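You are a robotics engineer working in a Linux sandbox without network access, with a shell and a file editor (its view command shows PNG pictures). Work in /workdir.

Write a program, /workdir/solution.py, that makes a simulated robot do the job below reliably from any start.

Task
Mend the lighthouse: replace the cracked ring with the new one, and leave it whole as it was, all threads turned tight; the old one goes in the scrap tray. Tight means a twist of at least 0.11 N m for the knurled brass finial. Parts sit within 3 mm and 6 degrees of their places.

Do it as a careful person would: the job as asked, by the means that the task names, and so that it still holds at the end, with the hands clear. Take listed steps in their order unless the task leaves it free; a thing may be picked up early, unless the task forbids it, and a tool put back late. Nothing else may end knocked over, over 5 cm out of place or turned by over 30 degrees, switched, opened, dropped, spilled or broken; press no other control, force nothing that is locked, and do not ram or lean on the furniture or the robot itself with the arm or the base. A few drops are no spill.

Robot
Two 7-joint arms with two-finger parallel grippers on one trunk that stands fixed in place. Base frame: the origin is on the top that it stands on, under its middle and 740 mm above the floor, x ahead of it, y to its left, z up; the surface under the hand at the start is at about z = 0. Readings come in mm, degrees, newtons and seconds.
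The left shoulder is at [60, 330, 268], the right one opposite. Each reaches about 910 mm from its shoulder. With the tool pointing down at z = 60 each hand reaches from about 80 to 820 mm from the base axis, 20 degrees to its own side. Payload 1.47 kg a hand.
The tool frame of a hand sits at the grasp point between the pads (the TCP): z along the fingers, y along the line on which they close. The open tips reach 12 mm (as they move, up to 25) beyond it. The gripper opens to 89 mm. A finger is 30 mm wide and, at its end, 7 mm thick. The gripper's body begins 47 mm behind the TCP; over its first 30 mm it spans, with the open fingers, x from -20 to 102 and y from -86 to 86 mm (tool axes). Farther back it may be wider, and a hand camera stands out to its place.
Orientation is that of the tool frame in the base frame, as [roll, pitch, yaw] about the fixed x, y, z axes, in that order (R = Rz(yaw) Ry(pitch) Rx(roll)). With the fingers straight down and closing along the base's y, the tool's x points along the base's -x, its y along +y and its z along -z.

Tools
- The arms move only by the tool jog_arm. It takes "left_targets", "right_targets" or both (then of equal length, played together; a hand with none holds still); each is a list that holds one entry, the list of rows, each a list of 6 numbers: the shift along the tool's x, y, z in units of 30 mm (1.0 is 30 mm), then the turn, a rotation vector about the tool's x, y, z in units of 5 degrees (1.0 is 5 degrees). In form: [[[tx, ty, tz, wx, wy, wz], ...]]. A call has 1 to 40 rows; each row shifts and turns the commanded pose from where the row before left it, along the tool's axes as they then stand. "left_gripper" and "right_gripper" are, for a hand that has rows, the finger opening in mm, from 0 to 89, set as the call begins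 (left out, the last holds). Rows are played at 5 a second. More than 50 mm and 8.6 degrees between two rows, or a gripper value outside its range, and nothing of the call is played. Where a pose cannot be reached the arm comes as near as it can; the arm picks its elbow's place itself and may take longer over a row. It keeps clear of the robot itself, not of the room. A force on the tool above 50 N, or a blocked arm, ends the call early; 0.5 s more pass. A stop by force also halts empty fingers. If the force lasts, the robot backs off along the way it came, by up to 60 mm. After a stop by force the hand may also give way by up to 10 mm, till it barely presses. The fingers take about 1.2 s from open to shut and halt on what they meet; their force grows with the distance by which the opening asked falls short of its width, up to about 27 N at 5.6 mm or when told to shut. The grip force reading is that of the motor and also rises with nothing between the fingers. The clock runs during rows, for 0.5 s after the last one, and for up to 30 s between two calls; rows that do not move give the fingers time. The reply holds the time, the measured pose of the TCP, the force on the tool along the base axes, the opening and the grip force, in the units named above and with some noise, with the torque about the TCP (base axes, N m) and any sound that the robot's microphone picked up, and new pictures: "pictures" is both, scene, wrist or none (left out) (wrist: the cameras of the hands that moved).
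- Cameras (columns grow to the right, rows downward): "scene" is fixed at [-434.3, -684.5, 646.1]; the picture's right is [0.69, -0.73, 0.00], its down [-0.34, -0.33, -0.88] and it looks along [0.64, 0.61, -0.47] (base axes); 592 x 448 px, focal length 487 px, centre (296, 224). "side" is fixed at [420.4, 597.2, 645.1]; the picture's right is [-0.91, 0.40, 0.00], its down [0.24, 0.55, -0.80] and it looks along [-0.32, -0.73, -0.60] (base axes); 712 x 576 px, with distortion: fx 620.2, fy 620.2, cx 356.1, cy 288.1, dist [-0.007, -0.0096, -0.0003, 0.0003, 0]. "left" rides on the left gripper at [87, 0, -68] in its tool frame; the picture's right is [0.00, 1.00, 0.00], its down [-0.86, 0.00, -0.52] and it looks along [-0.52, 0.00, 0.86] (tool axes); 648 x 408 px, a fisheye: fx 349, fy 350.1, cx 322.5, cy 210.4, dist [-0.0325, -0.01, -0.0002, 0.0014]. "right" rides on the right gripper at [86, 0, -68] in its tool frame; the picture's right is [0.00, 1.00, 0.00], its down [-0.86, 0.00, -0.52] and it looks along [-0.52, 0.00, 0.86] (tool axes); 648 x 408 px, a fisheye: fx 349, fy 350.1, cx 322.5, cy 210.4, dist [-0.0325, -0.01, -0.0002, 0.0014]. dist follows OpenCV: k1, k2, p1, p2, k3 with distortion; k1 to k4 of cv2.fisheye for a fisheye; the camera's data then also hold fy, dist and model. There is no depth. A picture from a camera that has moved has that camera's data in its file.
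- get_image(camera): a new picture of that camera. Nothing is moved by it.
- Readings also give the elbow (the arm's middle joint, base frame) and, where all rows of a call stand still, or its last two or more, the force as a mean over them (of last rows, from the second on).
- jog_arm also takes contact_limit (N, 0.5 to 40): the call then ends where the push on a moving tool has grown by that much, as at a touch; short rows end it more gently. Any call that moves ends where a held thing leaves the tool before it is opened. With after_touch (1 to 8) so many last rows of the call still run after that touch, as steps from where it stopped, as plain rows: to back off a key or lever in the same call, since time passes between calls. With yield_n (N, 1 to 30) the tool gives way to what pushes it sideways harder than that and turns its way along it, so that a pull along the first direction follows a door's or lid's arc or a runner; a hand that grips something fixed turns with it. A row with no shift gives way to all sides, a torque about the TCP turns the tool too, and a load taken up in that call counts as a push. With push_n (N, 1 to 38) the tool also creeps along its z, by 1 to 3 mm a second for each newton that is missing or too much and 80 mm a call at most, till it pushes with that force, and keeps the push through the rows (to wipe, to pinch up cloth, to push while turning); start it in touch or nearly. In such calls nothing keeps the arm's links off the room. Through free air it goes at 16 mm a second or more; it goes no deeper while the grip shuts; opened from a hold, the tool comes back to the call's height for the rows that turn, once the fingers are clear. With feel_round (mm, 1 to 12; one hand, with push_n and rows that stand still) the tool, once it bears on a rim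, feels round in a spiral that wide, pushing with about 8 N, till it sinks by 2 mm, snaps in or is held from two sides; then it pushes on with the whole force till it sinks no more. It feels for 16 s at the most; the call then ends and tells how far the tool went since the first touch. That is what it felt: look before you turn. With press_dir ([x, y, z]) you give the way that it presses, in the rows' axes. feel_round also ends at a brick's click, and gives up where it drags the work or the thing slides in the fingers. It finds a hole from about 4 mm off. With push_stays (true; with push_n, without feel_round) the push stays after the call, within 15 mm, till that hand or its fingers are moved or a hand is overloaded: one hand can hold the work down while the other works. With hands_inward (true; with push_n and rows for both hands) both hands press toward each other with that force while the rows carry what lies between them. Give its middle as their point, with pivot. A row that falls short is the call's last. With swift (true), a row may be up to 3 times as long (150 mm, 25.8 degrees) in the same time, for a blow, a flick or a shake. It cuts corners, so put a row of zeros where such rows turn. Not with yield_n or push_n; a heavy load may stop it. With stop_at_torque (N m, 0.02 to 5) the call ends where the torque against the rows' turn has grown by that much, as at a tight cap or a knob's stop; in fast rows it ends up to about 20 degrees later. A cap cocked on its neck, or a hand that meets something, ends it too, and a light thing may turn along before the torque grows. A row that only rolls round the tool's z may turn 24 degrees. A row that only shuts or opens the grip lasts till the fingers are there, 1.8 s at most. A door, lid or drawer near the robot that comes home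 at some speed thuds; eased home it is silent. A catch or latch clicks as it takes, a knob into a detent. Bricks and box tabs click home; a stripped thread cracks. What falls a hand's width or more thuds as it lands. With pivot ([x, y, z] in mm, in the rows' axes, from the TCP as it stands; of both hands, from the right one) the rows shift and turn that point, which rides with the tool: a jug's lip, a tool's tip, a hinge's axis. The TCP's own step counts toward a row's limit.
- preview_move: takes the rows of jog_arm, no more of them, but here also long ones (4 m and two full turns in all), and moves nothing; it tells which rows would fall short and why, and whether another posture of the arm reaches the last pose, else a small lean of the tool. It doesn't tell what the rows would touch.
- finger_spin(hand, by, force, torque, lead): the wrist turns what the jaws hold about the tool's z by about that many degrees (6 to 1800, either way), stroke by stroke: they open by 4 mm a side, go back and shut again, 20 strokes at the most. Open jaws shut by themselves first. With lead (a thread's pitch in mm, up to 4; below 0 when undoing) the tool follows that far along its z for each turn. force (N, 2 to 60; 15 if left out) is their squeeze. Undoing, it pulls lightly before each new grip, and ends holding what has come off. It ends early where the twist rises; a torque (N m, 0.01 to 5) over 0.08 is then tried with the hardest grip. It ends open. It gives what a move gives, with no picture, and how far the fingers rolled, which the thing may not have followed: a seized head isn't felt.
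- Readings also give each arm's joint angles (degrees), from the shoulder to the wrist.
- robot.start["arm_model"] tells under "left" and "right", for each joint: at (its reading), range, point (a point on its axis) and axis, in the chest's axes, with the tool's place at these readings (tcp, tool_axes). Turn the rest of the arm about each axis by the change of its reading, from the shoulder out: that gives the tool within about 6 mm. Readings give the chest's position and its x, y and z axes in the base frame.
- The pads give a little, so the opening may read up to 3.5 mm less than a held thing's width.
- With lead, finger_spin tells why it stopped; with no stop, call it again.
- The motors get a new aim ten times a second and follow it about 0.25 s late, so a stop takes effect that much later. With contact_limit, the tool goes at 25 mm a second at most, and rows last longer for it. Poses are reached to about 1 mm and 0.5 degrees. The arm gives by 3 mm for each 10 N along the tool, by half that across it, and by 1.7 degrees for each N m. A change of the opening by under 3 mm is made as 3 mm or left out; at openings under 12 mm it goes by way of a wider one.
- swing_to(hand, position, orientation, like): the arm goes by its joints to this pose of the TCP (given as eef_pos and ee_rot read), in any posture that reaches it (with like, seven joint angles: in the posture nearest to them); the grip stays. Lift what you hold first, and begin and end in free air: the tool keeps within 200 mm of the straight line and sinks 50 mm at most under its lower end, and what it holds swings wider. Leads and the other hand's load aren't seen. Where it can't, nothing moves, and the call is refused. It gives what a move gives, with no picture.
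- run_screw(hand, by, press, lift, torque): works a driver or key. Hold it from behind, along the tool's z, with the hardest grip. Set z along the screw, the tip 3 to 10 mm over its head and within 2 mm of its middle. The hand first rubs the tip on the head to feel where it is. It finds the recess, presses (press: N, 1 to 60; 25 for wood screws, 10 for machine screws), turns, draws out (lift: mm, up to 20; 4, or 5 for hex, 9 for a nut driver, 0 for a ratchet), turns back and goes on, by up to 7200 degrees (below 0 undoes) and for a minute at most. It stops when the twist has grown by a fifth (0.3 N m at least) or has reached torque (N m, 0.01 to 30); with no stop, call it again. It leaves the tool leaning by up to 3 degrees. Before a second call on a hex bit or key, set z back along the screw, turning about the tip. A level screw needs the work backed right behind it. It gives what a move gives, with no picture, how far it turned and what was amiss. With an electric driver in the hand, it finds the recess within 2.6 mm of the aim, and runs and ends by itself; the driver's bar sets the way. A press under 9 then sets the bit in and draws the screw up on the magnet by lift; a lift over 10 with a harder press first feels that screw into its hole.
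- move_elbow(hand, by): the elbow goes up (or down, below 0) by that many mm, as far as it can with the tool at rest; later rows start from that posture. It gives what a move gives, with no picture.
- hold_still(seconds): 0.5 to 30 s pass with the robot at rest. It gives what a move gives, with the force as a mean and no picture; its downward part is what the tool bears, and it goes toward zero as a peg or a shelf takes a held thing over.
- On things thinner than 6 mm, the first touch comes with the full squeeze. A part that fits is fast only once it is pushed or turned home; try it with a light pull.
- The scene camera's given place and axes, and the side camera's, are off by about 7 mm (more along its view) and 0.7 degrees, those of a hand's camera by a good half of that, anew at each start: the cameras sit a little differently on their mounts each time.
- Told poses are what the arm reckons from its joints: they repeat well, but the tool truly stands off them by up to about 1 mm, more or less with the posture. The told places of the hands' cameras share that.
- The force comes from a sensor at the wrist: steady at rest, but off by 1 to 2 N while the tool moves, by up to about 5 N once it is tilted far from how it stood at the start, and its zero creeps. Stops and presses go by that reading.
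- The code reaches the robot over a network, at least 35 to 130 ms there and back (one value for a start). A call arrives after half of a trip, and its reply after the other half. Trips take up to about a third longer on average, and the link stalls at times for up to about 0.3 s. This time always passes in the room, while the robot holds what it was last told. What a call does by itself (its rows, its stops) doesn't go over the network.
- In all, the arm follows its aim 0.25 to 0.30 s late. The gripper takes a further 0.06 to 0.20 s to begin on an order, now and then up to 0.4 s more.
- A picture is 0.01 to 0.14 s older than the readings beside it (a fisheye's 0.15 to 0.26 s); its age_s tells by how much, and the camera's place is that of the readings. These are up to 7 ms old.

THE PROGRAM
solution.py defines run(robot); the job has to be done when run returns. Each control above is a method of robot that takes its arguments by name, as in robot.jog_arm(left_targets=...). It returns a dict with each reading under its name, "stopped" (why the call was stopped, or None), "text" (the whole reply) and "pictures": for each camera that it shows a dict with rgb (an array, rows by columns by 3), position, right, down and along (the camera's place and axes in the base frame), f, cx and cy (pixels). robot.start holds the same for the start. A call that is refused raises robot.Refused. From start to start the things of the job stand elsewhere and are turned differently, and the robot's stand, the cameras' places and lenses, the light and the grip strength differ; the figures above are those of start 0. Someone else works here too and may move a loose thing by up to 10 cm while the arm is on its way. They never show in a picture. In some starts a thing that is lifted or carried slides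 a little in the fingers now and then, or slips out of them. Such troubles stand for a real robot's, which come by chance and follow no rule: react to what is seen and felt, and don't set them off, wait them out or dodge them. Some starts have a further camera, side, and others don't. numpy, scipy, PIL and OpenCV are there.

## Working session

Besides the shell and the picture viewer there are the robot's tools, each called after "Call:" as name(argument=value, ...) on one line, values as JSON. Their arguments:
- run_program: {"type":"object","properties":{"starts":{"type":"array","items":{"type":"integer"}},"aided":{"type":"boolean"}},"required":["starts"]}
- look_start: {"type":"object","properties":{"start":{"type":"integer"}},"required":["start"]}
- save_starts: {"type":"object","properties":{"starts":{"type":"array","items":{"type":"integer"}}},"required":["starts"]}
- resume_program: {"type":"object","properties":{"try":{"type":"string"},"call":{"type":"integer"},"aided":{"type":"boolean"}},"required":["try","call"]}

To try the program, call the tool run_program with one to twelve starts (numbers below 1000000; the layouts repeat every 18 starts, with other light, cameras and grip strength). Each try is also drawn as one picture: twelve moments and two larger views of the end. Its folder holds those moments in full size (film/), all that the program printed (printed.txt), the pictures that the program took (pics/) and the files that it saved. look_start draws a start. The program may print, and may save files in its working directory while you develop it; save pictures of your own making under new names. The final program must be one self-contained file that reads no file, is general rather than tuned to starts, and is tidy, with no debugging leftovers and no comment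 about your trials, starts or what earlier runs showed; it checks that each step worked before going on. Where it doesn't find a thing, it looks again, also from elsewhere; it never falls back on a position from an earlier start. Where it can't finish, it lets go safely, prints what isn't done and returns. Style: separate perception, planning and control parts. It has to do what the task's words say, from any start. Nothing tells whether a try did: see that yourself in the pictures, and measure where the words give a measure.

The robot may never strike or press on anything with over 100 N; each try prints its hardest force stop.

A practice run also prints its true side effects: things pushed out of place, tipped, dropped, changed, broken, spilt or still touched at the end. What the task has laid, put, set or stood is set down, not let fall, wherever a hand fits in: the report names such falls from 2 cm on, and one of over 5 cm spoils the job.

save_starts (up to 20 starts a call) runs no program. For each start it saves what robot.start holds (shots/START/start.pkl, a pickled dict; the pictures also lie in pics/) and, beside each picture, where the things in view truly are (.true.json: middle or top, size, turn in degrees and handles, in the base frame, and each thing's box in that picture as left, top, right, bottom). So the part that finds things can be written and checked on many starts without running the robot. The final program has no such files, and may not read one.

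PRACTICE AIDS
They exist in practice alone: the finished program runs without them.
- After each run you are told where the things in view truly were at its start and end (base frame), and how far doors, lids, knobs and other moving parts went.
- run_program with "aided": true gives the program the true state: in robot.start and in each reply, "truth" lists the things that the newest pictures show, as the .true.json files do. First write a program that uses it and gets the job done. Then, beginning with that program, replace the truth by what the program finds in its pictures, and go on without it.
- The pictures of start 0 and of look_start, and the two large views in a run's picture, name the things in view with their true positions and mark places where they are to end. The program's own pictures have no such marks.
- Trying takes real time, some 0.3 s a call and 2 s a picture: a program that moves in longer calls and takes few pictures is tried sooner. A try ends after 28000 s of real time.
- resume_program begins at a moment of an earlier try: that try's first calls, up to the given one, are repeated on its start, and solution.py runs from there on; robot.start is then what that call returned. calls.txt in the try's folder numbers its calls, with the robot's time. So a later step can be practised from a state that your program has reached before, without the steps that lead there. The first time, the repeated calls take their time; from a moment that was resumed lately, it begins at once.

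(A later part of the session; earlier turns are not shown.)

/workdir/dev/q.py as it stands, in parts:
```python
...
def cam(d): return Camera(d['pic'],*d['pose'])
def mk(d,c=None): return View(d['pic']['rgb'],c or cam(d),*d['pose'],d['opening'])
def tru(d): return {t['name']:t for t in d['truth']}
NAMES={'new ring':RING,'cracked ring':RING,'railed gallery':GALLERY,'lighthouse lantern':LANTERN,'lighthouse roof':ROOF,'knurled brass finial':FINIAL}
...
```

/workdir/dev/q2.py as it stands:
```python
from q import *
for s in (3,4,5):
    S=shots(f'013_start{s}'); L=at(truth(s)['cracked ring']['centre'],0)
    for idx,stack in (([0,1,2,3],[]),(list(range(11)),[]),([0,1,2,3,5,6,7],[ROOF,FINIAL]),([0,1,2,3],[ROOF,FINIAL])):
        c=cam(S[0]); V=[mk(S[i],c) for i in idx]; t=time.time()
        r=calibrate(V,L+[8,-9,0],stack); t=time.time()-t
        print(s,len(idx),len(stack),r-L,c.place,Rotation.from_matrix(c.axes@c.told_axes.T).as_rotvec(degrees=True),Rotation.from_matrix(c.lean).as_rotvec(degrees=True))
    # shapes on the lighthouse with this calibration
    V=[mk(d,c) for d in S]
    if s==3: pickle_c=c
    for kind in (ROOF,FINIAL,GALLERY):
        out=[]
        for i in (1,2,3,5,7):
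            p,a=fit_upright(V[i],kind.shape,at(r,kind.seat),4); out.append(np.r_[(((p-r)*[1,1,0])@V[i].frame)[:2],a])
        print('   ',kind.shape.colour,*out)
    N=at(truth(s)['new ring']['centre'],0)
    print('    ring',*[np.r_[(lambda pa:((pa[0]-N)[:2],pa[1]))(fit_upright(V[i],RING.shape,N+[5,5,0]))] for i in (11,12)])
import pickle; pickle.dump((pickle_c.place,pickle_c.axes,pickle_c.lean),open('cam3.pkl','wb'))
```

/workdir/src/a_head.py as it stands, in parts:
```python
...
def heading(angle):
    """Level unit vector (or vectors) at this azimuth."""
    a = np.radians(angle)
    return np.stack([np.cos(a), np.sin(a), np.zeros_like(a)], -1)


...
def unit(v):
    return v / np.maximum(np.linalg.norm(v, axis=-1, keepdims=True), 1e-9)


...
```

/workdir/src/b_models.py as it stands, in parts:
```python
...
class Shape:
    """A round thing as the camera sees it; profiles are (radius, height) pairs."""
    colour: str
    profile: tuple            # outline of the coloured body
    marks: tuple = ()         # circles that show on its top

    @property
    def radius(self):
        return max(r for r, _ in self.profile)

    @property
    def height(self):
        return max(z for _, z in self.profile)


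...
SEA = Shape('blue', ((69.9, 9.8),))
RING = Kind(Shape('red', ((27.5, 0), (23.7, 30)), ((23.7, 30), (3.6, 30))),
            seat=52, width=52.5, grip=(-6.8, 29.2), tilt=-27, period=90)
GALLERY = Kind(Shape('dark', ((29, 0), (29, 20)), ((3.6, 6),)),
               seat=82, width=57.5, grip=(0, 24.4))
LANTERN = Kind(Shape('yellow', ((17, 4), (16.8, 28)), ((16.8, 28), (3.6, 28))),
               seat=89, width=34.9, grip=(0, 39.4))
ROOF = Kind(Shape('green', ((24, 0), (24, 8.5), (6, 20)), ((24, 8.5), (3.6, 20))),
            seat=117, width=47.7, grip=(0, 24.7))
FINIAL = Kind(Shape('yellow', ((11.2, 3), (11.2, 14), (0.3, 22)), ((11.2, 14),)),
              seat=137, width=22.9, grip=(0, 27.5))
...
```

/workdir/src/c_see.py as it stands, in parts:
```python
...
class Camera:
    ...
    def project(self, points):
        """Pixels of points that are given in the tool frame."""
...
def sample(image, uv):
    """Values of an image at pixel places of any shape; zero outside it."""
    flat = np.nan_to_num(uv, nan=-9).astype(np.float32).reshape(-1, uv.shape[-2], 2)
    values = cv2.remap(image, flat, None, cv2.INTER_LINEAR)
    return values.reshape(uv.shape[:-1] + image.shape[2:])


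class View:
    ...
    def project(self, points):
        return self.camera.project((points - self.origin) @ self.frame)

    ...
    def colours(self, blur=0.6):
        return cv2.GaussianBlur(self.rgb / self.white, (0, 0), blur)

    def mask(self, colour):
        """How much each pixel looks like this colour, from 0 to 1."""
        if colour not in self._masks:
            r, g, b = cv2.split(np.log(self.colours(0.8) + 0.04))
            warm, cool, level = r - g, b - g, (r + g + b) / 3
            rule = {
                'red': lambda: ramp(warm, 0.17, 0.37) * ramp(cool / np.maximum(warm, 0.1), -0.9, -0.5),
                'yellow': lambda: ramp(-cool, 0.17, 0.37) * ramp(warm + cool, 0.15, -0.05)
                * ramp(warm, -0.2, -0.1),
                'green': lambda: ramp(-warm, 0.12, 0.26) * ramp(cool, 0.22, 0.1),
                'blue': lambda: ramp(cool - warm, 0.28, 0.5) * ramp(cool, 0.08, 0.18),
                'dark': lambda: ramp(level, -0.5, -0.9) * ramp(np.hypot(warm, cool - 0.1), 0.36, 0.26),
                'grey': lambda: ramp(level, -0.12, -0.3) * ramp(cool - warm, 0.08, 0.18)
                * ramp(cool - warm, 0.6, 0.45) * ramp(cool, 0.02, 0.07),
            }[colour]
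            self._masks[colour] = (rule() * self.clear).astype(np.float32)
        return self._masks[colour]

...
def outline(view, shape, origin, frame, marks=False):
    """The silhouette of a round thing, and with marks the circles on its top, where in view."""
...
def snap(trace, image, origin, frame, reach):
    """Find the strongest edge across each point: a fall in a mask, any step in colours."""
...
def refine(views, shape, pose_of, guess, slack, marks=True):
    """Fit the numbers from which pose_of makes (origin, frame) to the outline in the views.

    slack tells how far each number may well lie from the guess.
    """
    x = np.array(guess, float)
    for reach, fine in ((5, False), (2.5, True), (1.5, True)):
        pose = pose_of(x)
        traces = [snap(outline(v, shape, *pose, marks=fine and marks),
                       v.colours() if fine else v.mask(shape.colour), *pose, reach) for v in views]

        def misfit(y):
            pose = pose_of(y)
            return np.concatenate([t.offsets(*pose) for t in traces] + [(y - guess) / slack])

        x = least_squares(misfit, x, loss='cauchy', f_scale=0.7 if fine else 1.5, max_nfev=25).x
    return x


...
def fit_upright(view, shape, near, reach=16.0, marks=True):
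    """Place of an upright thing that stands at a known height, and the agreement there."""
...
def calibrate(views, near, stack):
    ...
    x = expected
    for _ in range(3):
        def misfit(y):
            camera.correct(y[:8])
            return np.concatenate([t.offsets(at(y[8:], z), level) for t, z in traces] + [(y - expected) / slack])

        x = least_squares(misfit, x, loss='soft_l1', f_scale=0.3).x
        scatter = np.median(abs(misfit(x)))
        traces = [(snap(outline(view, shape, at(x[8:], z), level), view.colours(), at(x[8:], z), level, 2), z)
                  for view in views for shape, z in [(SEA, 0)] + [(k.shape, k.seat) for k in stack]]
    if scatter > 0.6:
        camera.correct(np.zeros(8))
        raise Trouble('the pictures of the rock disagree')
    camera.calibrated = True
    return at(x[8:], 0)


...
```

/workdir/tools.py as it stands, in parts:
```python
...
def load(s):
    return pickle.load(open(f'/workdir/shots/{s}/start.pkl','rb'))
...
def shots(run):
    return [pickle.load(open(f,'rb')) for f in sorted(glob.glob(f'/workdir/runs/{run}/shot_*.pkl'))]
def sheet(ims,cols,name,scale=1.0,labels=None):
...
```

View /workdir/v/a.png

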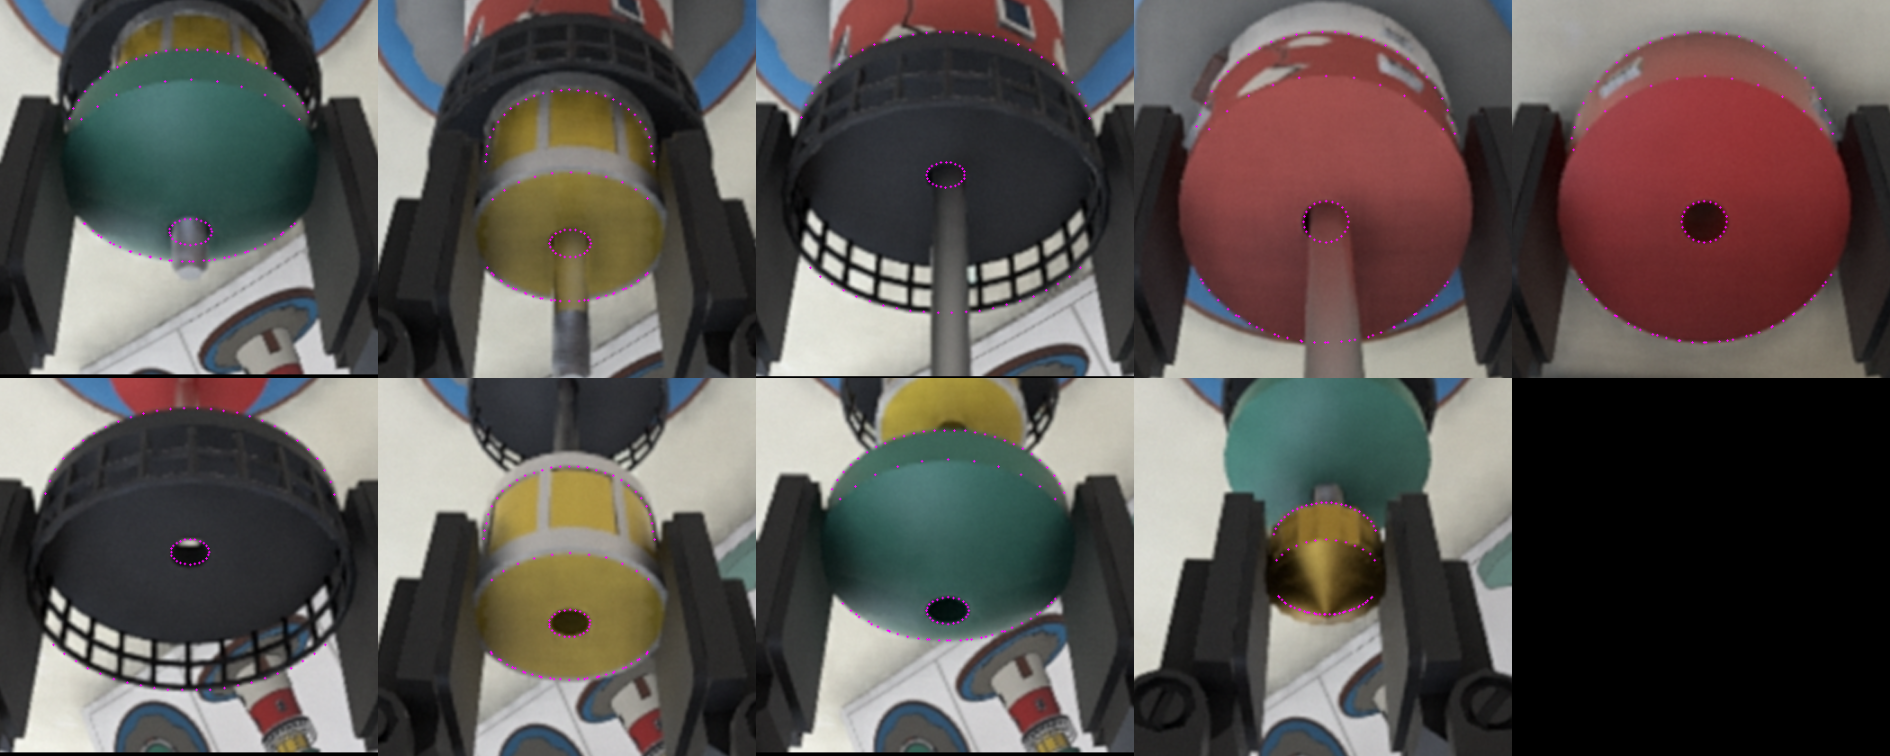

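```bash
cd /workdir && cat > dev/q4.py <<'EOF'
from q import *
import pickle
c=cam(shots('013_start3')[0]); c.place,c.axes,c.lean=pickle.load(open('cam3.pkl','rb'))
S=[d for r in('005_start3','006_start3','007_start3','013_start3') for d in shots(r)]
V=[mk(d,c) for d in S]
def fit(name,make,x0,tags):
    k=NAMES[name]; items=[]
    for d,v in zip(S,V):
        T=tru(d)
        if name not in T or not any(t in d['tag'] for t in tags): continue
        o=np.array(T[name]['centre'])-[0,0,k.shape.height/2]-[0,0,.2]
        if np.linalg.norm(o-v.position)>190: continue
        items.append((v,o,d['tag']))
    n=len(x0); x=np.r_[x0,np.zeros(3*len(items))]
    for reach in (3,2,1.5,1.5):
        sh=make(x[:n]); rims=np.array(sh.profile+sh.marks); obs=[]
        for j,(v,o,tag) in enumerate(items):
            oo=o+x[n+3*j:n+3*j+3]
            t=snap(outline(v,sh,oo,np.eye(3),True),v.colours(),oo,np.eye(3),reach)
            dd=np.linalg.norm(np.c_[np.hypot(*t.points[:,:2].T),t.points[:,2]][:,None]-rims[None],axis=2); ok=dd.min(1)<.1
            obs.append((unit(t.points*[1,1,0])[ok],dd.argmin(1)[ok],t.found[ok],t.normals[ok]))
        def res(x):
            sh=make(x[:n]); rims=np.array(sh.profile+sh.marks)
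            return [np.sum((v.project(o+x[n+3*j:n+3*j+3]+U*rims[i,:1]+UP*rims[i,1:])-uv)*N,1) for j,((v,o,tag),(U,i,uv,N)) in enumerate(zip(items,obs))]
        x=least_squares(lambda x:np.concatenate(res(x)+[x[n:]*np.tile([1,1,3],len(items))]*2),x,loss='cauchy',f_scale=0.5).x
    print(name,make(x[:n].round(2).tolist()))
    for j,(it,r) in enumerate(zip(items,res(x))): print('   ',it[2],x[n+3*j:n+3*j+3].round(1),len(r),round(np.median(abs(r)),2),end=';')
    print()
fit('new ring',lambda p:Shape('red',((p[0],0),(p[1],30)),((p[1],30),(p[2],30))),[27.5,23.7,3.6],['new','ring'])
fit('railed gallery',lambda p:Shape('dark',((p[0],p[4]),(p[1],p[5])),((p[2],p[3]),)),[29,29,3.6,6,0,20],['gallery_'])
fit('lighthouse lantern',lambda p:Shape('yellow',((p[0],p[1]),(p[2],28)),((p[2],28),(p[3],28))),[17,4,16.8,3.6],['lantern_'])
fit('lighthouse roof',lambda p:Shape('green',((p[0],p[4]),(p[0],p[1]),(6,20)),((p[0],p[1]),(p[2],p[3]))),[24,8.5,3.6,20,0],['roof_','side'])
fit('knurled brass finial',lambda p:Shape('yellow',((p[0],p[1]),(p[0],p[2]),(.3,22)),((p[0],p[2]),)),[11.2,3,14],['finial_','side','cal'])
EOF
cd dev && python3 q4.py
```

```text
new ring Shape(colour='red', profile=((27.49, 0), (23.46, 30)), marks=((23.46, 30), (3.56, 30)))
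    new [0.2 1.6 1. ] 120 0.1;    new_held [ 0.1 -0.3  0.5] 99 0.11;    new_up [ 0.2 -0.  -0.1] 97 0.17;    new_in [-0.5 -0.5  0.4] 95 0.12;    new_in [-0.8 -0.4 -0. ] 97 0.23;    ring [ 0.2 -0.5 -0. ] 117 0.18;
railed gallery Shape(colour='dark', profile=((28.8, 2.47), (28.5, 20.06)), marks=((3.51, 7.67),))
    gallery_held [-0.5 -0.1 -0.2] 63 0.15;    gallery_up [-0.5 -0.   0. ] 71 0.11;    gallery_up2 [ 0.2 -0.8 -0.7] 72 0.16;    gallery_down [-0.2 -0.6  0. ] 80 0.14;    gallery_down2 [0.9 0.3 0.8] 80 0.16;    gallery_table [1.  0.8 0.7] 87 0.18;    gallery_held [ 0.  -0.7  0. ] 72 0.1;
lighthouse lantern Shape(colour='yellow', profile=((17.53, 5.43), (16.84, 28)), marks=((16.84, 28), (3.47, 28)))
    lantern_held [ 0.2 -0.3  0. ] 50 0.29;    lantern_up [-2.1  3.   3.2] 85 0.47;    lantern_up2 [-1.4  2.8  3.2] 82 0.49;    lantern_down [ 0.  -0.3  0.8] 97 0.15;    lantern_down2 [ 0.  -1.1 -0.1] 115 0.11;    lantern_table [1.7 0.1 1.1] 113 0.12;    lantern_held [-2.   2.3  3.8] 85 0.49;
lighthouse roof Shape(colour='green', profile=((23.92, 0.21), (23.92, 9.11), (6, 20)), marks=((23.92, 9.11), (3.48, 20.26)))
    roof_above [-0.7 -0.4  0. ] 106 0.18;    roof_held [0.3 0.4 0.1] 93 0.21;    roof_up [-0.5  0.3 -0.1] 98 0.22;    roof_up2 [-0.2  0.2 -0.4] 98 0.19;    roof_down [-0.3 -0.4  0.5] 124 0.15;    roof_down2 [-1.9 -1.  -0.5] 125 0.12;    roof_table [0.2 0.8 1.8] 125 0.12;    roof_held [-0.6  0.1  0.1] 95 0.2;    roof_on [-0.4 -0.8 -0. ] 111 0.18;    side [ 0.1 -0.3 -0.1] 88 0.17;    side [ 0.2 -0.2 -0.1] 41 0.19;    side [-0.  -0.5  0. ] 83 0.16;
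knurled brass finial Shape(colour='yellow', profile=((11.21, 4.22), (11.21, 14.17), (0.3, 22)), marks=((11.21, 14.17),))
    finial_down [-0.2  0.1  0.6] 94 0.29;    finial_down2 [-0.8 -0.9 -0. ] 95 0.24;    finial_table [ 0.4  1.3 -0.1] 94 0.18;    finial_held [-0.7  0.   0.1] 63 0.33;    finial_on [-0.2  0.1  0. ] 62 0.29;    cal [ 0.2 -0.6 -0.1] 95 0.24;    cal [ 0.1 -0.3  0. ] 94 0.19;    cal [-0.2 -0.3  0. ] 94 0.21;    cal [ 0.2 -0.3  0. ] 84 0.18;    cal [-0.  -0.7  0. ] 95 0.17;    cal [0.2 0.  0. ] 90 0.26;    side [ 0.1 -0.1 -0.1] 75 0.23;    side [ 0.2 -0.1 -0. ] 28 0.23;    side [-0.1 -0.3 -0. ] 74 0.28;
```

```bash
cd /workdir && python3 - <<'EOF'
s=open('src/b_models.py').read()
s=s.replace("""    marks: tuple = ()         # circles that show on its top
""","""    marks: tuple = ()         # circles that show on its top
    framed: bool = False      # pale trim lies round the colour, so its edges are told by hue
""")
s=s.replace("((27.5, 0), (23.7, 30)), ((23.7, 30), (3.6, 30))","((27.5, 0), (23.5, 30)), ((23.5, 30), (3.5, 30))")
s=s.replace("((29, 0), (29, 20)), ((3.6, 6),)","((26, 0), (28.8, 2.3), (28.6, 20)), ((3.5, 7.4),)")
s=s.replace("((17, 4), (16.8, 28)), ((16.8, 28), (3.6, 28))","((16.8, 4.5), (16.8, 28)), ((16.8, 28), (3.5, 28)), framed=True")
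s=s.replace("((24, 0), (24, 8.5), (6, 20)), ((24, 8.5), (3.6, 20))","((23.9, 0), (23.9, 9), (6, 20)), ((23.9, 9), (3.5, 20))")
s=s.replace("((11.2, 3), (11.2, 14), (0.3, 22)), ((11.2, 14),)","((11.2, 4.1), (11.2, 14.1), (0.3, 22)), ((11.2, 14.1),)")
open('src/b_models.py','w').write(s)
s=open('src/c_see.py').read()
s=s.replace('''    def mask(self, colour):''','''    def edges_of(self, shape):
        """The image in which this shape's edges are sharpest."""
        colours = self.colours()
        return colours - colours.mean(2, keepdims=True) if shape.framed else colours

    def mask(self, colour):''')
s=s.replace("v.colours() if fine else","v.edges_of(shape) if fine else")
s=s.replace("traces = [(snap(outline(view, shape, at(x[8:], z), level), view.colours(), at(x[8:], z), level, 2), z)","traces = [(snap(outline(view, shape, at(x[8:], z), level), view.edges_of(shape), at(x[8:], z), level, 2), z)")
open('src/c_see.py','w').write(s)
s=open('dev/q4.py').read()
s=s.replace("v.colours()","v.edges_of(sh)").replace("(p[3],28))),[17,4,16.8,3.6]","(p[3],28)),True),[17,4.5,16.6,3.6]")
s='\n'.join(l for l in s.split('\n') if not l.startswith('fit(') or 'lantern' in l)
open('dev/q4.py','w').write(s)
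EOF
cd dev && python3 q2.py >/dev/null; python3 q4.py
```

```text
lighthouse lantern Shape(colour='yellow', profile=((17.34, 4.8), (16.82, 28)), marks=((16.82, 28), (3.48, 28)), framed=True)
    lantern_held [ 0.5 -0.8  0.1] 62 0.17;    lantern_up [-0.3 -0.1 -0. ] 89 0.17;    lantern_up2 [ 0.4 -0.3 -0. ] 89 0.13;    lantern_down [ 0.3 -0.8  0.6] 110 0.11;    lantern_down2 [ 0.2 -1.3  0. ] 116 0.11;    lantern_table [ 1.8 -0.   1.3] 113 0.1;    lantern_held [-0.3 -0.9  0.6] 88 0.18;
```

```bash
cd /workdir && sed -i 's/((16.8, 4.5), (16.8, 28))/((17.3, 4.8), (16.8, 28))/' src/b_models.py && cat > dev/q5.py <<'EOF'
from q import *
import pickle
c=cam(shots('013_start3')[0]); c.place,c.axes,c.lean=pickle.load(open('cam3.pkl','rb'))
ims=[]
for r,idx,name in (('013_start3',[1,2,3,7,9],'cracked ring'),('005_start3',[20,21,22],'cracked ring'),('013_start3',[11,12,2],'new ring'),('006_start3',[13],'new ring'),('007_start3',[1],'new ring')):
    S=shots(r)
    for i in idx:
        v=mk(S[i],c); T=tru(S[i])[name]; o=np.array(T['centre'])-[0,0,15]
        o=fit_upright(v,RING.shape,o,4)[0] if o[2]<1 else o
        ph,z=np.meshgrid(np.arange(0,360,.25)+T['yaw'],np.arange(30,0,-.5))
        U=heading(ph); P=o+U*(27.5-z*4/30)[...,None]+z[...,None]*UP
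        face=np.sum(unit(U+.133*UP)*unit(v.position-P),-1)
        im=sample(v.rgb,v.project(P))*(face>0.1)[...,None]; im[:4,::360]=(0,255,0); im[:4,1::360]=(0,255,0)
        ims.append(np.uint8(im))
sheet(ims,1,'a',1)
EOF
cd dev && python3 q5.py
```

```text
(no output)
```

View /workdir/v/a.png

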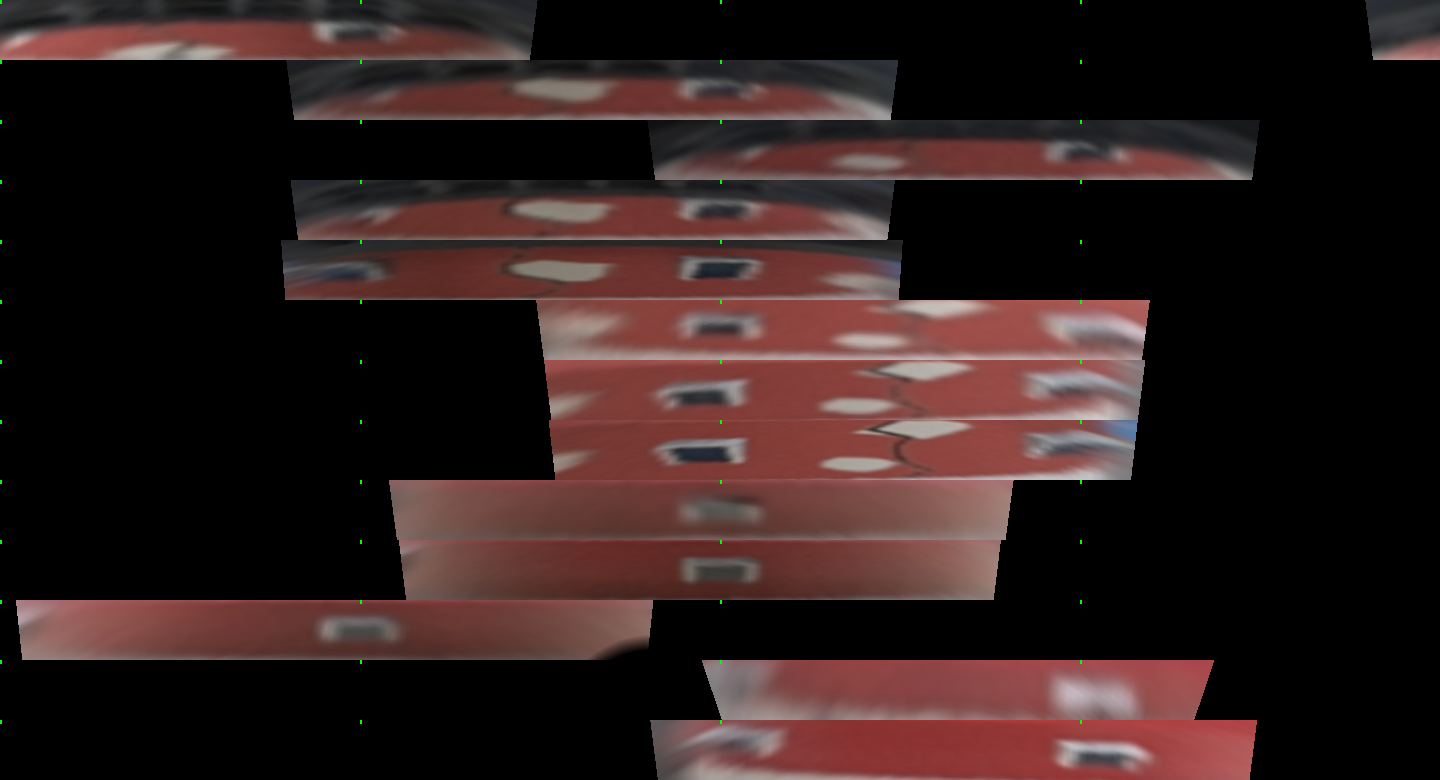

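```bash
cd /workdir && grep -E "^(zero|turn|hold|fast|undo|spin)" runs/009_start3/printed.txt | cut -c1-150; grep -E "^(rest|tight)|truth" runs/008_start3/printed.txt | tail -42 | cut -c1-110 | awk '{printf "%s | ", $0; if (NR%2==0) print ""}' | sed 's/\[2[34][0-9.]*, -[0-9.]*, //g; s/22.9 //g' | cut -c1-200; grep -n "|" runs/004_start3/printed.txt | head -5; grep "   t " runs/004_start3/printed.txt | head -6 | cut -c1-200
```

```text
zero [239.8, -50.3, 166.0] 179.9 [0.0, -0.8, 0.5] -0.01 35.9 0.1 593.5  YAW [-91.0, 109.0]
zero [239.8, -50.3, 166.0] 179.9 [0.1, -0.6, 0.4] -0.01 35.9 0.0 596.1  YAW [-91.0, 109.0]
turn [239.8, -50.1, 166.1] 170.0 [-0.1, -0.2, 0.6] 0.07 22.9 22.1 600.6  YAW [-91.0, 99.0]
turn [239.9, -50.1, 166.0] 160.3 [0.2, 0.1, 0.4] 0.09 22.9 21.7 602.0  YAW [-91.0, 90.0]
turn [239.9, -50.1, 166.0] 150.4 [-0.1, -0.4, 0.5] 0.12 22.9 21.7 603.5  YAW [-91.0, 80.0]
turn [240.0, -50.0, 166.0] 140.4 [-0.5, -0.9, 0.5] 0.18 22.9 21.6 605.0  YAW [-91.0, 80.0]
turn [239.9, -49.9, 165.9] 130.0 [-0.3, -1.0, 0.9] 0.11 22.9 21.4 606.5  YAW [-91.0, 79.0]
turn [239.7, -49.7, 165.9] 120.3 [-2.0, 2.3, 0.4] 0.12 22.9 21.7 607.9  YAW [-91.0, 78.0]
hold [239.8, -49.7, 165.9] 120.2 [-2.0, 2.0, 0.4] 0.04 22.9 21.6 610.6  YAW [-91.0, 78.0]
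fast [239.8, -50.4, 165.6] 60.3 [-0.2, -0.7, 0.4] 0.15 22.9 21.6 611.9  YAW [-91.0, 73.0]
undo [240.1, -50.4, 165.7] 100.0 [0.0, -0.4, 0.3] -0.04 22.9 21.7 612.9  YAW [-91.0, 107.0]
zero [240.4, -50.0, 163.3] -179.8 [-0.1, -0.4, 0.4] 0.0 35.9 0.0 621.4  YAW [-91.0, 107.0]
zero [240.4, -50.0, 163.3] -179.8 [-0.2, -0.4, 0.5] 0.0 35.9 0.1 624.0  YAW [-91.0, 107.0]
turn [240.4, -50.1, 163.2] 170.3 [-0.4, -0.7, 0.8] 0.07 22.9 21.7 628.6  YAW [-91.0, 97.0]
turn [240.4, -50.1, 163.2] 160.5 [-0.1, -1.2, 0.7] 0.13 22.9 21.7 630.0  YAW [-91.0, 87.0]
turn [240.4, -50.1, 163.1] 150.6 [-0.2, -0.4, 0.4] 0.15 22.9 22.3 631.5  YAW [-91.0, 78.0]
turn [240.3, -50.1, 162.8] 140.6 [0.1, -0.8, 0.7] 0.17 22.9 22.3 633.0  YAW [-91.0, 77.0]
turn [240.1, -50.0, 162.7] 130.3 [0.7, -0.7, 0.4] 0.04 22.9 21.2 635.2  YAW [-91.0, 77.0]
turn [239.6, -49.8, 162.8] 120.5 [-0.8, 0.0, 0.3] 0.1 22.9 21.9 636.7  YAW [-91.0, 77.0]
hold [239.6, -49.8, 162.8] 120.5 [-0.5, 0.9, 0.5] 0.12 22.9 22.3 639.4  YAW [-91.0, 77.0]
fast [240.2, -50.3, 163.0] 60.2 [0.1, -2.4, 0.3] 0.1 22.9 21.6 640.6  YAW [-91.0, 71.0]
undo [240.0, -50.1, 163.3] 100.1 [-0.4, -0.4, 0.5] -0.05 22.9 22.1 641.7  YAW [-91.0, 106.0]
zero [240.0, -50.6, 160.6] -180.0 [-0.1, -0.8, 0.3] -0.01 35.9 0.0 650.9  YAW [-91.0, 106.0]
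zero [240.0, -50.6, 160.6] -180.0 [0.0, -0.7, 0.3] 0.0 35.9 0.1 653.6  YAW [-91.0, 106.0]
turn [240.0, -50.7, 160.5] 170.0 [0.1, -0.9, 0.5] 0.07 22.9 22.3 657.8  YAW [-91.0, 96.0]
turn [240.0, -50.7, 160.5] 160.0 [0.3, -1.3, 0.9] 0.1 22.9 22.0 659.3  YAW [-91.0, 86.0]
turn [240.0, -50.8, 160.5] 150.4 [0.0, -0.8, 0.9] 0.21 22.9 21.9 660.8  YAW [-91.0, 77.0]
turn [239.9, -50.7, 160.4] 140.3 [-0.1, -0.5, 0.7] 0.16 22.9 21.7 662.2  YAW [-91.0, 76.0]
turn [239.8, -50.7, 160.4] 129.9 [1.1, 0.9, 0.5] 0.08 22.9 22.2 663.9  YAW [-91.0, 76.0]
turn [239.7, -50.6, 160.4] 120.2 [0.0, -1.2, 0.5] 0.11 22.5 22.1 665.4  YAW [-91.0, 75.0]
hold [239.7, -50.6, 160.4] 120.1 [0.7, -0.9, 0.2] 0.08 22.5 22.0 668.0  YAW [-91.0, 75.0]
fast [240.2, -50.1, 160.7] 60.1 [1.0, 0.5, 0.8] 0.09 22.9 21.4 669.2  YAW [-91.0, 72.0]
undo [239.7, -50.1, 160.8] 100.3 [-0.3, -0.6, 0.8] 0.0 22.9 22.0 670.3  YAW [-91.0, 106.0]
spin [239.6, -50.9, 162.5] 87.7 [0.1, -0.3, 0.5] -0.01 34.9 0.1 686.8 the twist at the wrist rose to the torque asked for YAW [-91.0, 81.0]
spin [239.6, -50.8, 162.3] 82.2 [-0.2, -0.5, 0.5] -0.01 34.9 0.0 700.2 the twist at the wrist rose to the torque asked for YAW [-91.0, 79.0]
   truth ('finial', 148.0], 109.0, 0) ('rock', 73.0], -90.0, 0) ('roof', [240.0, | rest 169.6] 13.1 [-0.2, -0.7, 0.6] -0.03 583.3  [] | 
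tight 169.4] 177.0 [0.2, 0.3, 0.3] 0.02 594.5  [] |    truth ('finial', 148.0], 107.0, 0) ('rock', 73.0], -90.0, 0) ('roof', [240.0, | 
tight 169.4] 173.8 [0.5, 3.0, 0.5] 0.04 596.2  [] | tight 169.4] 170.7 [-0.6, 2.9, 0.5] 0.03 597.8  [] | 
tight 169.4] 168.1 [-0.1, 2.7, 0.3] 0.02 599.4  [] |    truth ('finial', 148.0], 98.0, 0) ('rock', 73.0], -90.0, 0) ('roof', [240.0,  | 
tight 169.4] 164.9 [0.3, -0.6, 0.6] 0.04 601.0  [] | tight 169.4] 162.1 [-0.1, -0.4, 0.3] 0.02 602.6  [] | 
tight 169.3] 159.0 [0.3, -0.7, 0.6] 0.06 604.2  [] |    truth ('finial', 148.0], 89.0, 0) ('rock', 73.0], -90.0, 0) ('roof', [240.0,  | 
tight 169.3] 156.1 [0.2, -0.5, 0.1] 0.08 605.9  [] | tight 169.3] 153.1 [0.1, -0.1, 0.5] 0.1 607.5  [] | 
tight 169.4] 149.8 [0.0, 2.4, 0.2] 0.1 609.1  [] |    truth ('finial', 148.0], 81.0, 0) ('rock', 73.0], -90.0, 0) ('roof', [240.0,  | 
tight 169.3] 147.2 [-0.1, -0.8, 1.0] 0.11 610.8  [] | tight 169.3] 144.2 [-0.2, -0.1, 0.2] 0.12 612.4  [] | 
tight 169.3] 141.2 [-0.1, -0.7, 0.5] 0.09 614.0  [] |    truth ('finial', 148.0], 80.0, 0) ('rock', 73.0], -90.0, 0) ('roof', [240.0,  | 
tight 169.3] 138.2 [-0.2, -0.6, 0.5] 0.1 615.7  [] | tight 169.3] 135.1 [0.6, 2.5, 0.6] 0.07 617.3  [] | 
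tight 169.4] 132.2 [0.1, 1.6, 0.0] 0.08 618.9  [] |    truth ('finial', 148.0], 79.0, 0) ('rock', 73.0], -90.0, 0) ('roof', [240.0,  | 
tight 169.3] 129.2 [-0.1, -1.3, 1.4] 0.06 620.6  [] | tight 169.3] 126.2 [-0.5, 0.1, 0.4] 0.06 622.2  [] | 
tight 169.3] 123.0 [0.2, 0.2, 0.3] 0.11 623.8  [] |    truth ('finial', 148.0], 79.0, 0) ('rock', 73.0], -90.0, 0) ('roof', [240.0,  | 
tight 169.3] 120.2 [-0.1, -1.6, 0.8] 0.15 625.4  [] | tight 169.3] 116.8 [0.2, -0.1, 0.4] 0.08 627.0  [] | 
tight 169.4] 113.9 [-0.2, 0.3, 0.6] 0.14 628.6  [] |    truth ('finial', 148.0], 78.0, 0) ('rock', 73.0], -90.0, 0) ('roof', [240.0,  | 
tight 169.3] 111.1 [0.3, -0.9, 0.3] 0.09 630.3  [] | tight 169.3] 108.1 [0.1, 0.0, 0.3] 0.11 631.9  [] | 
tight 169.3] 105.2 [0.1, -0.8, 0.4] 0.12 633.5  [] |    truth ('finial', 148.0], 78.0, 0) ('rock', 73.0], -90.0, 0) ('roof', [240.0,  | 
tight 169.3] 102.1 [0.4, -1.0, 0.3] 0.09 635.2  [] | tight 169.3] 98.9 [0.0, -0.7, 1.0] 0.09 636.8  [] | 
tight 169.3] 95.9 [0.8, 2.3, 0.2] 0.05 638.4  [] |    truth ('finial', 148.0], 77.0, 0) ('rock', 73.0], -90.0, 0) ('roof', [240.0,  | 
tight 169.3] 93.0 [0.1, -0.6, 0.6] 0.13 640.1  [] | tight 169.3] 89.9 [0.1, -1.1, 0.7] 0.09 641.7  [] | 
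   t 15.4 None [('right', [239.5, -50.5, 164.4], [-180.0, -0.2, -179.8], [-3.4, -3.4, 2.5], [0.03, 0.08, 0.0], 22.9, 21.5)]
   t 17.0 None [('right', [239.5, -50.5, 164.4], [-180.0, -0.2, -179.9], [-2.5, -1.2, -2.8], [0.07, 0.05, 0.02], 22.9, 21.9)]
   t 25.9 None [('right', [239.3, -50.3, 165.7], [-180.0, -0.2, -179.9], [-3.5, -2.8, 1.6], [0.04, 0.03, -0.01], 22.9, 22.1)]
   t 27.5 None [('right', [239.3, -50.4, 165.7], [-180.0, -0.3, -179.9], [-2.7, -1.2, -3.2], [0.08, 0.01, 0.02], 22.9, 22.0)]
   t 37.0 None [('right', [239.7, -50.4, 166.3], [179.9, -0.2, -179.9], [-3.9, -2.7, 2.5], [-0.02, -0.03, -0.01], 22.9, 21.7)]
   t 38.6 None [('right', [239.8, -50.4, 166.3], [179.9, -0.3, 180.0], [-2.8, -1.1, -2.7], [0.08, -0.02, 0.02], 22.9, 21.7)]
```

```bash
cd /workdir && ls -la . src dev
```

```text
.:
total 52
drwxr-xr-x  9 agent agent 4096 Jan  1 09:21 .
drwxr-xr-x 22 root  root  4096 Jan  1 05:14 ..
drwxr-xr-x  2 agent agent 4096 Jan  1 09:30 dev
drwxr-xr-x  2 agent agent 4096 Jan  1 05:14 pics
drwxr-xr-x 23 agent agent 4096 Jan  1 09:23 runs
drwxr-xr-x 20 agent agent 4096 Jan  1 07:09 shots
-rw-r--r--  1 agent agent 5493 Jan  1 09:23 solution.py
drwxr-xr-x  2 agent agent 4096 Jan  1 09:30 src
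drwxr-xr-x  3 agent agent 4096 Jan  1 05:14 start0
-rw-r--r--  1 agent agent 1828 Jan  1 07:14 tools.py
drwxr-xr-x  2 agent agent 4096 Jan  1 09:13 v

dev:
total 116
drwxr-xr-x 2 agent agent 4096 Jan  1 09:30 .
drwxr-xr-x 9 agent agent 4096 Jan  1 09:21 ..
-rw-r--r-- 1 agent agent 3180 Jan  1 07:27 base.py
-rw-r--r-- 1 agent agent  416 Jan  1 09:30 cam3.pkl
-rw-r--r-- 1 agent agent  901 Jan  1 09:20 col.py
-rw-r--r-- 1 agent agent 1323 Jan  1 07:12 e1.py
-rw-r--r-- 1 agent agent 3123 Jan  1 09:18 e10.py
-rw-r--r-- 1 agent agent 2313 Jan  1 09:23 e11.py
-rw-r--r-- 1 agent agent 1024 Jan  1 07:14 e2.py
-rw-r--r-- 1 agent agent  902 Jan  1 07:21 e3.py
-rw-r--r-- 1 agent agent 1176 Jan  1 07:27 e4.py
-rw-r--r-- 1 agent agent 1685 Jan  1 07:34 e5.py
-rw-r--r-- 1 agent agent  754 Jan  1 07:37 e6.py
-rw-r--r-- 1 agent agent 1109 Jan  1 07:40 e7.py
-rw-r--r-- 1 agent agent 1120 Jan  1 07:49 e8.py
-rw-r--r-- 1 agent agent 2203 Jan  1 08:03 e9.py
-rw-r--r-- 1 agent agent  208 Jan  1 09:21 m3.npy
-rw-r--r-- 1 agent agent 3598 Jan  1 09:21 p1.py
-rw-r--r-- 1 agent agent  886 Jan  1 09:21 p2.py
-rw-r--r-- 1 agent agent  773 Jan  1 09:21 p3.py
-rw-r--r-- 1 agent agent 1751 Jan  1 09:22 p4.py
-rw-r--r-- 1 agent agent 3282 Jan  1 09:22 p5.py
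-rw-r--r-- 1 agent agent 1873 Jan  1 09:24 p6.py
-rw-r--r-- 1 agent agent 1347 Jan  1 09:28 q.py
-rw-r--r-- 1 agent agent  331 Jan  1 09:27 q1.py
-rw-r--r-- 1 agent agent 1126 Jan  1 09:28 q2.py
-rw-r--r-- 1 agent agent  915 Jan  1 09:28 q3.py
-rw-r--r-- 1 agent agent 1783 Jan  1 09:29 q4.py
-rw-r--r-- 1 agent agent  856 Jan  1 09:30 q5.py

src:
total 36
drwxr-xr-x 2 agent agent  4096 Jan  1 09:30 .
drwxr-xr-x 9 agent agent  4096 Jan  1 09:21 ..
-rw-r--r-- 1 agent agent  1455 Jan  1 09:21 a_head.py
-rw-r--r-- 1 agent agent  2143 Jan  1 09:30 b_models.py
-rw-r--r-- 1 agent agent 15006 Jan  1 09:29 c_see.py
-rw-r--r-- 1 agent agent   968 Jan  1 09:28 d_hand.py
```

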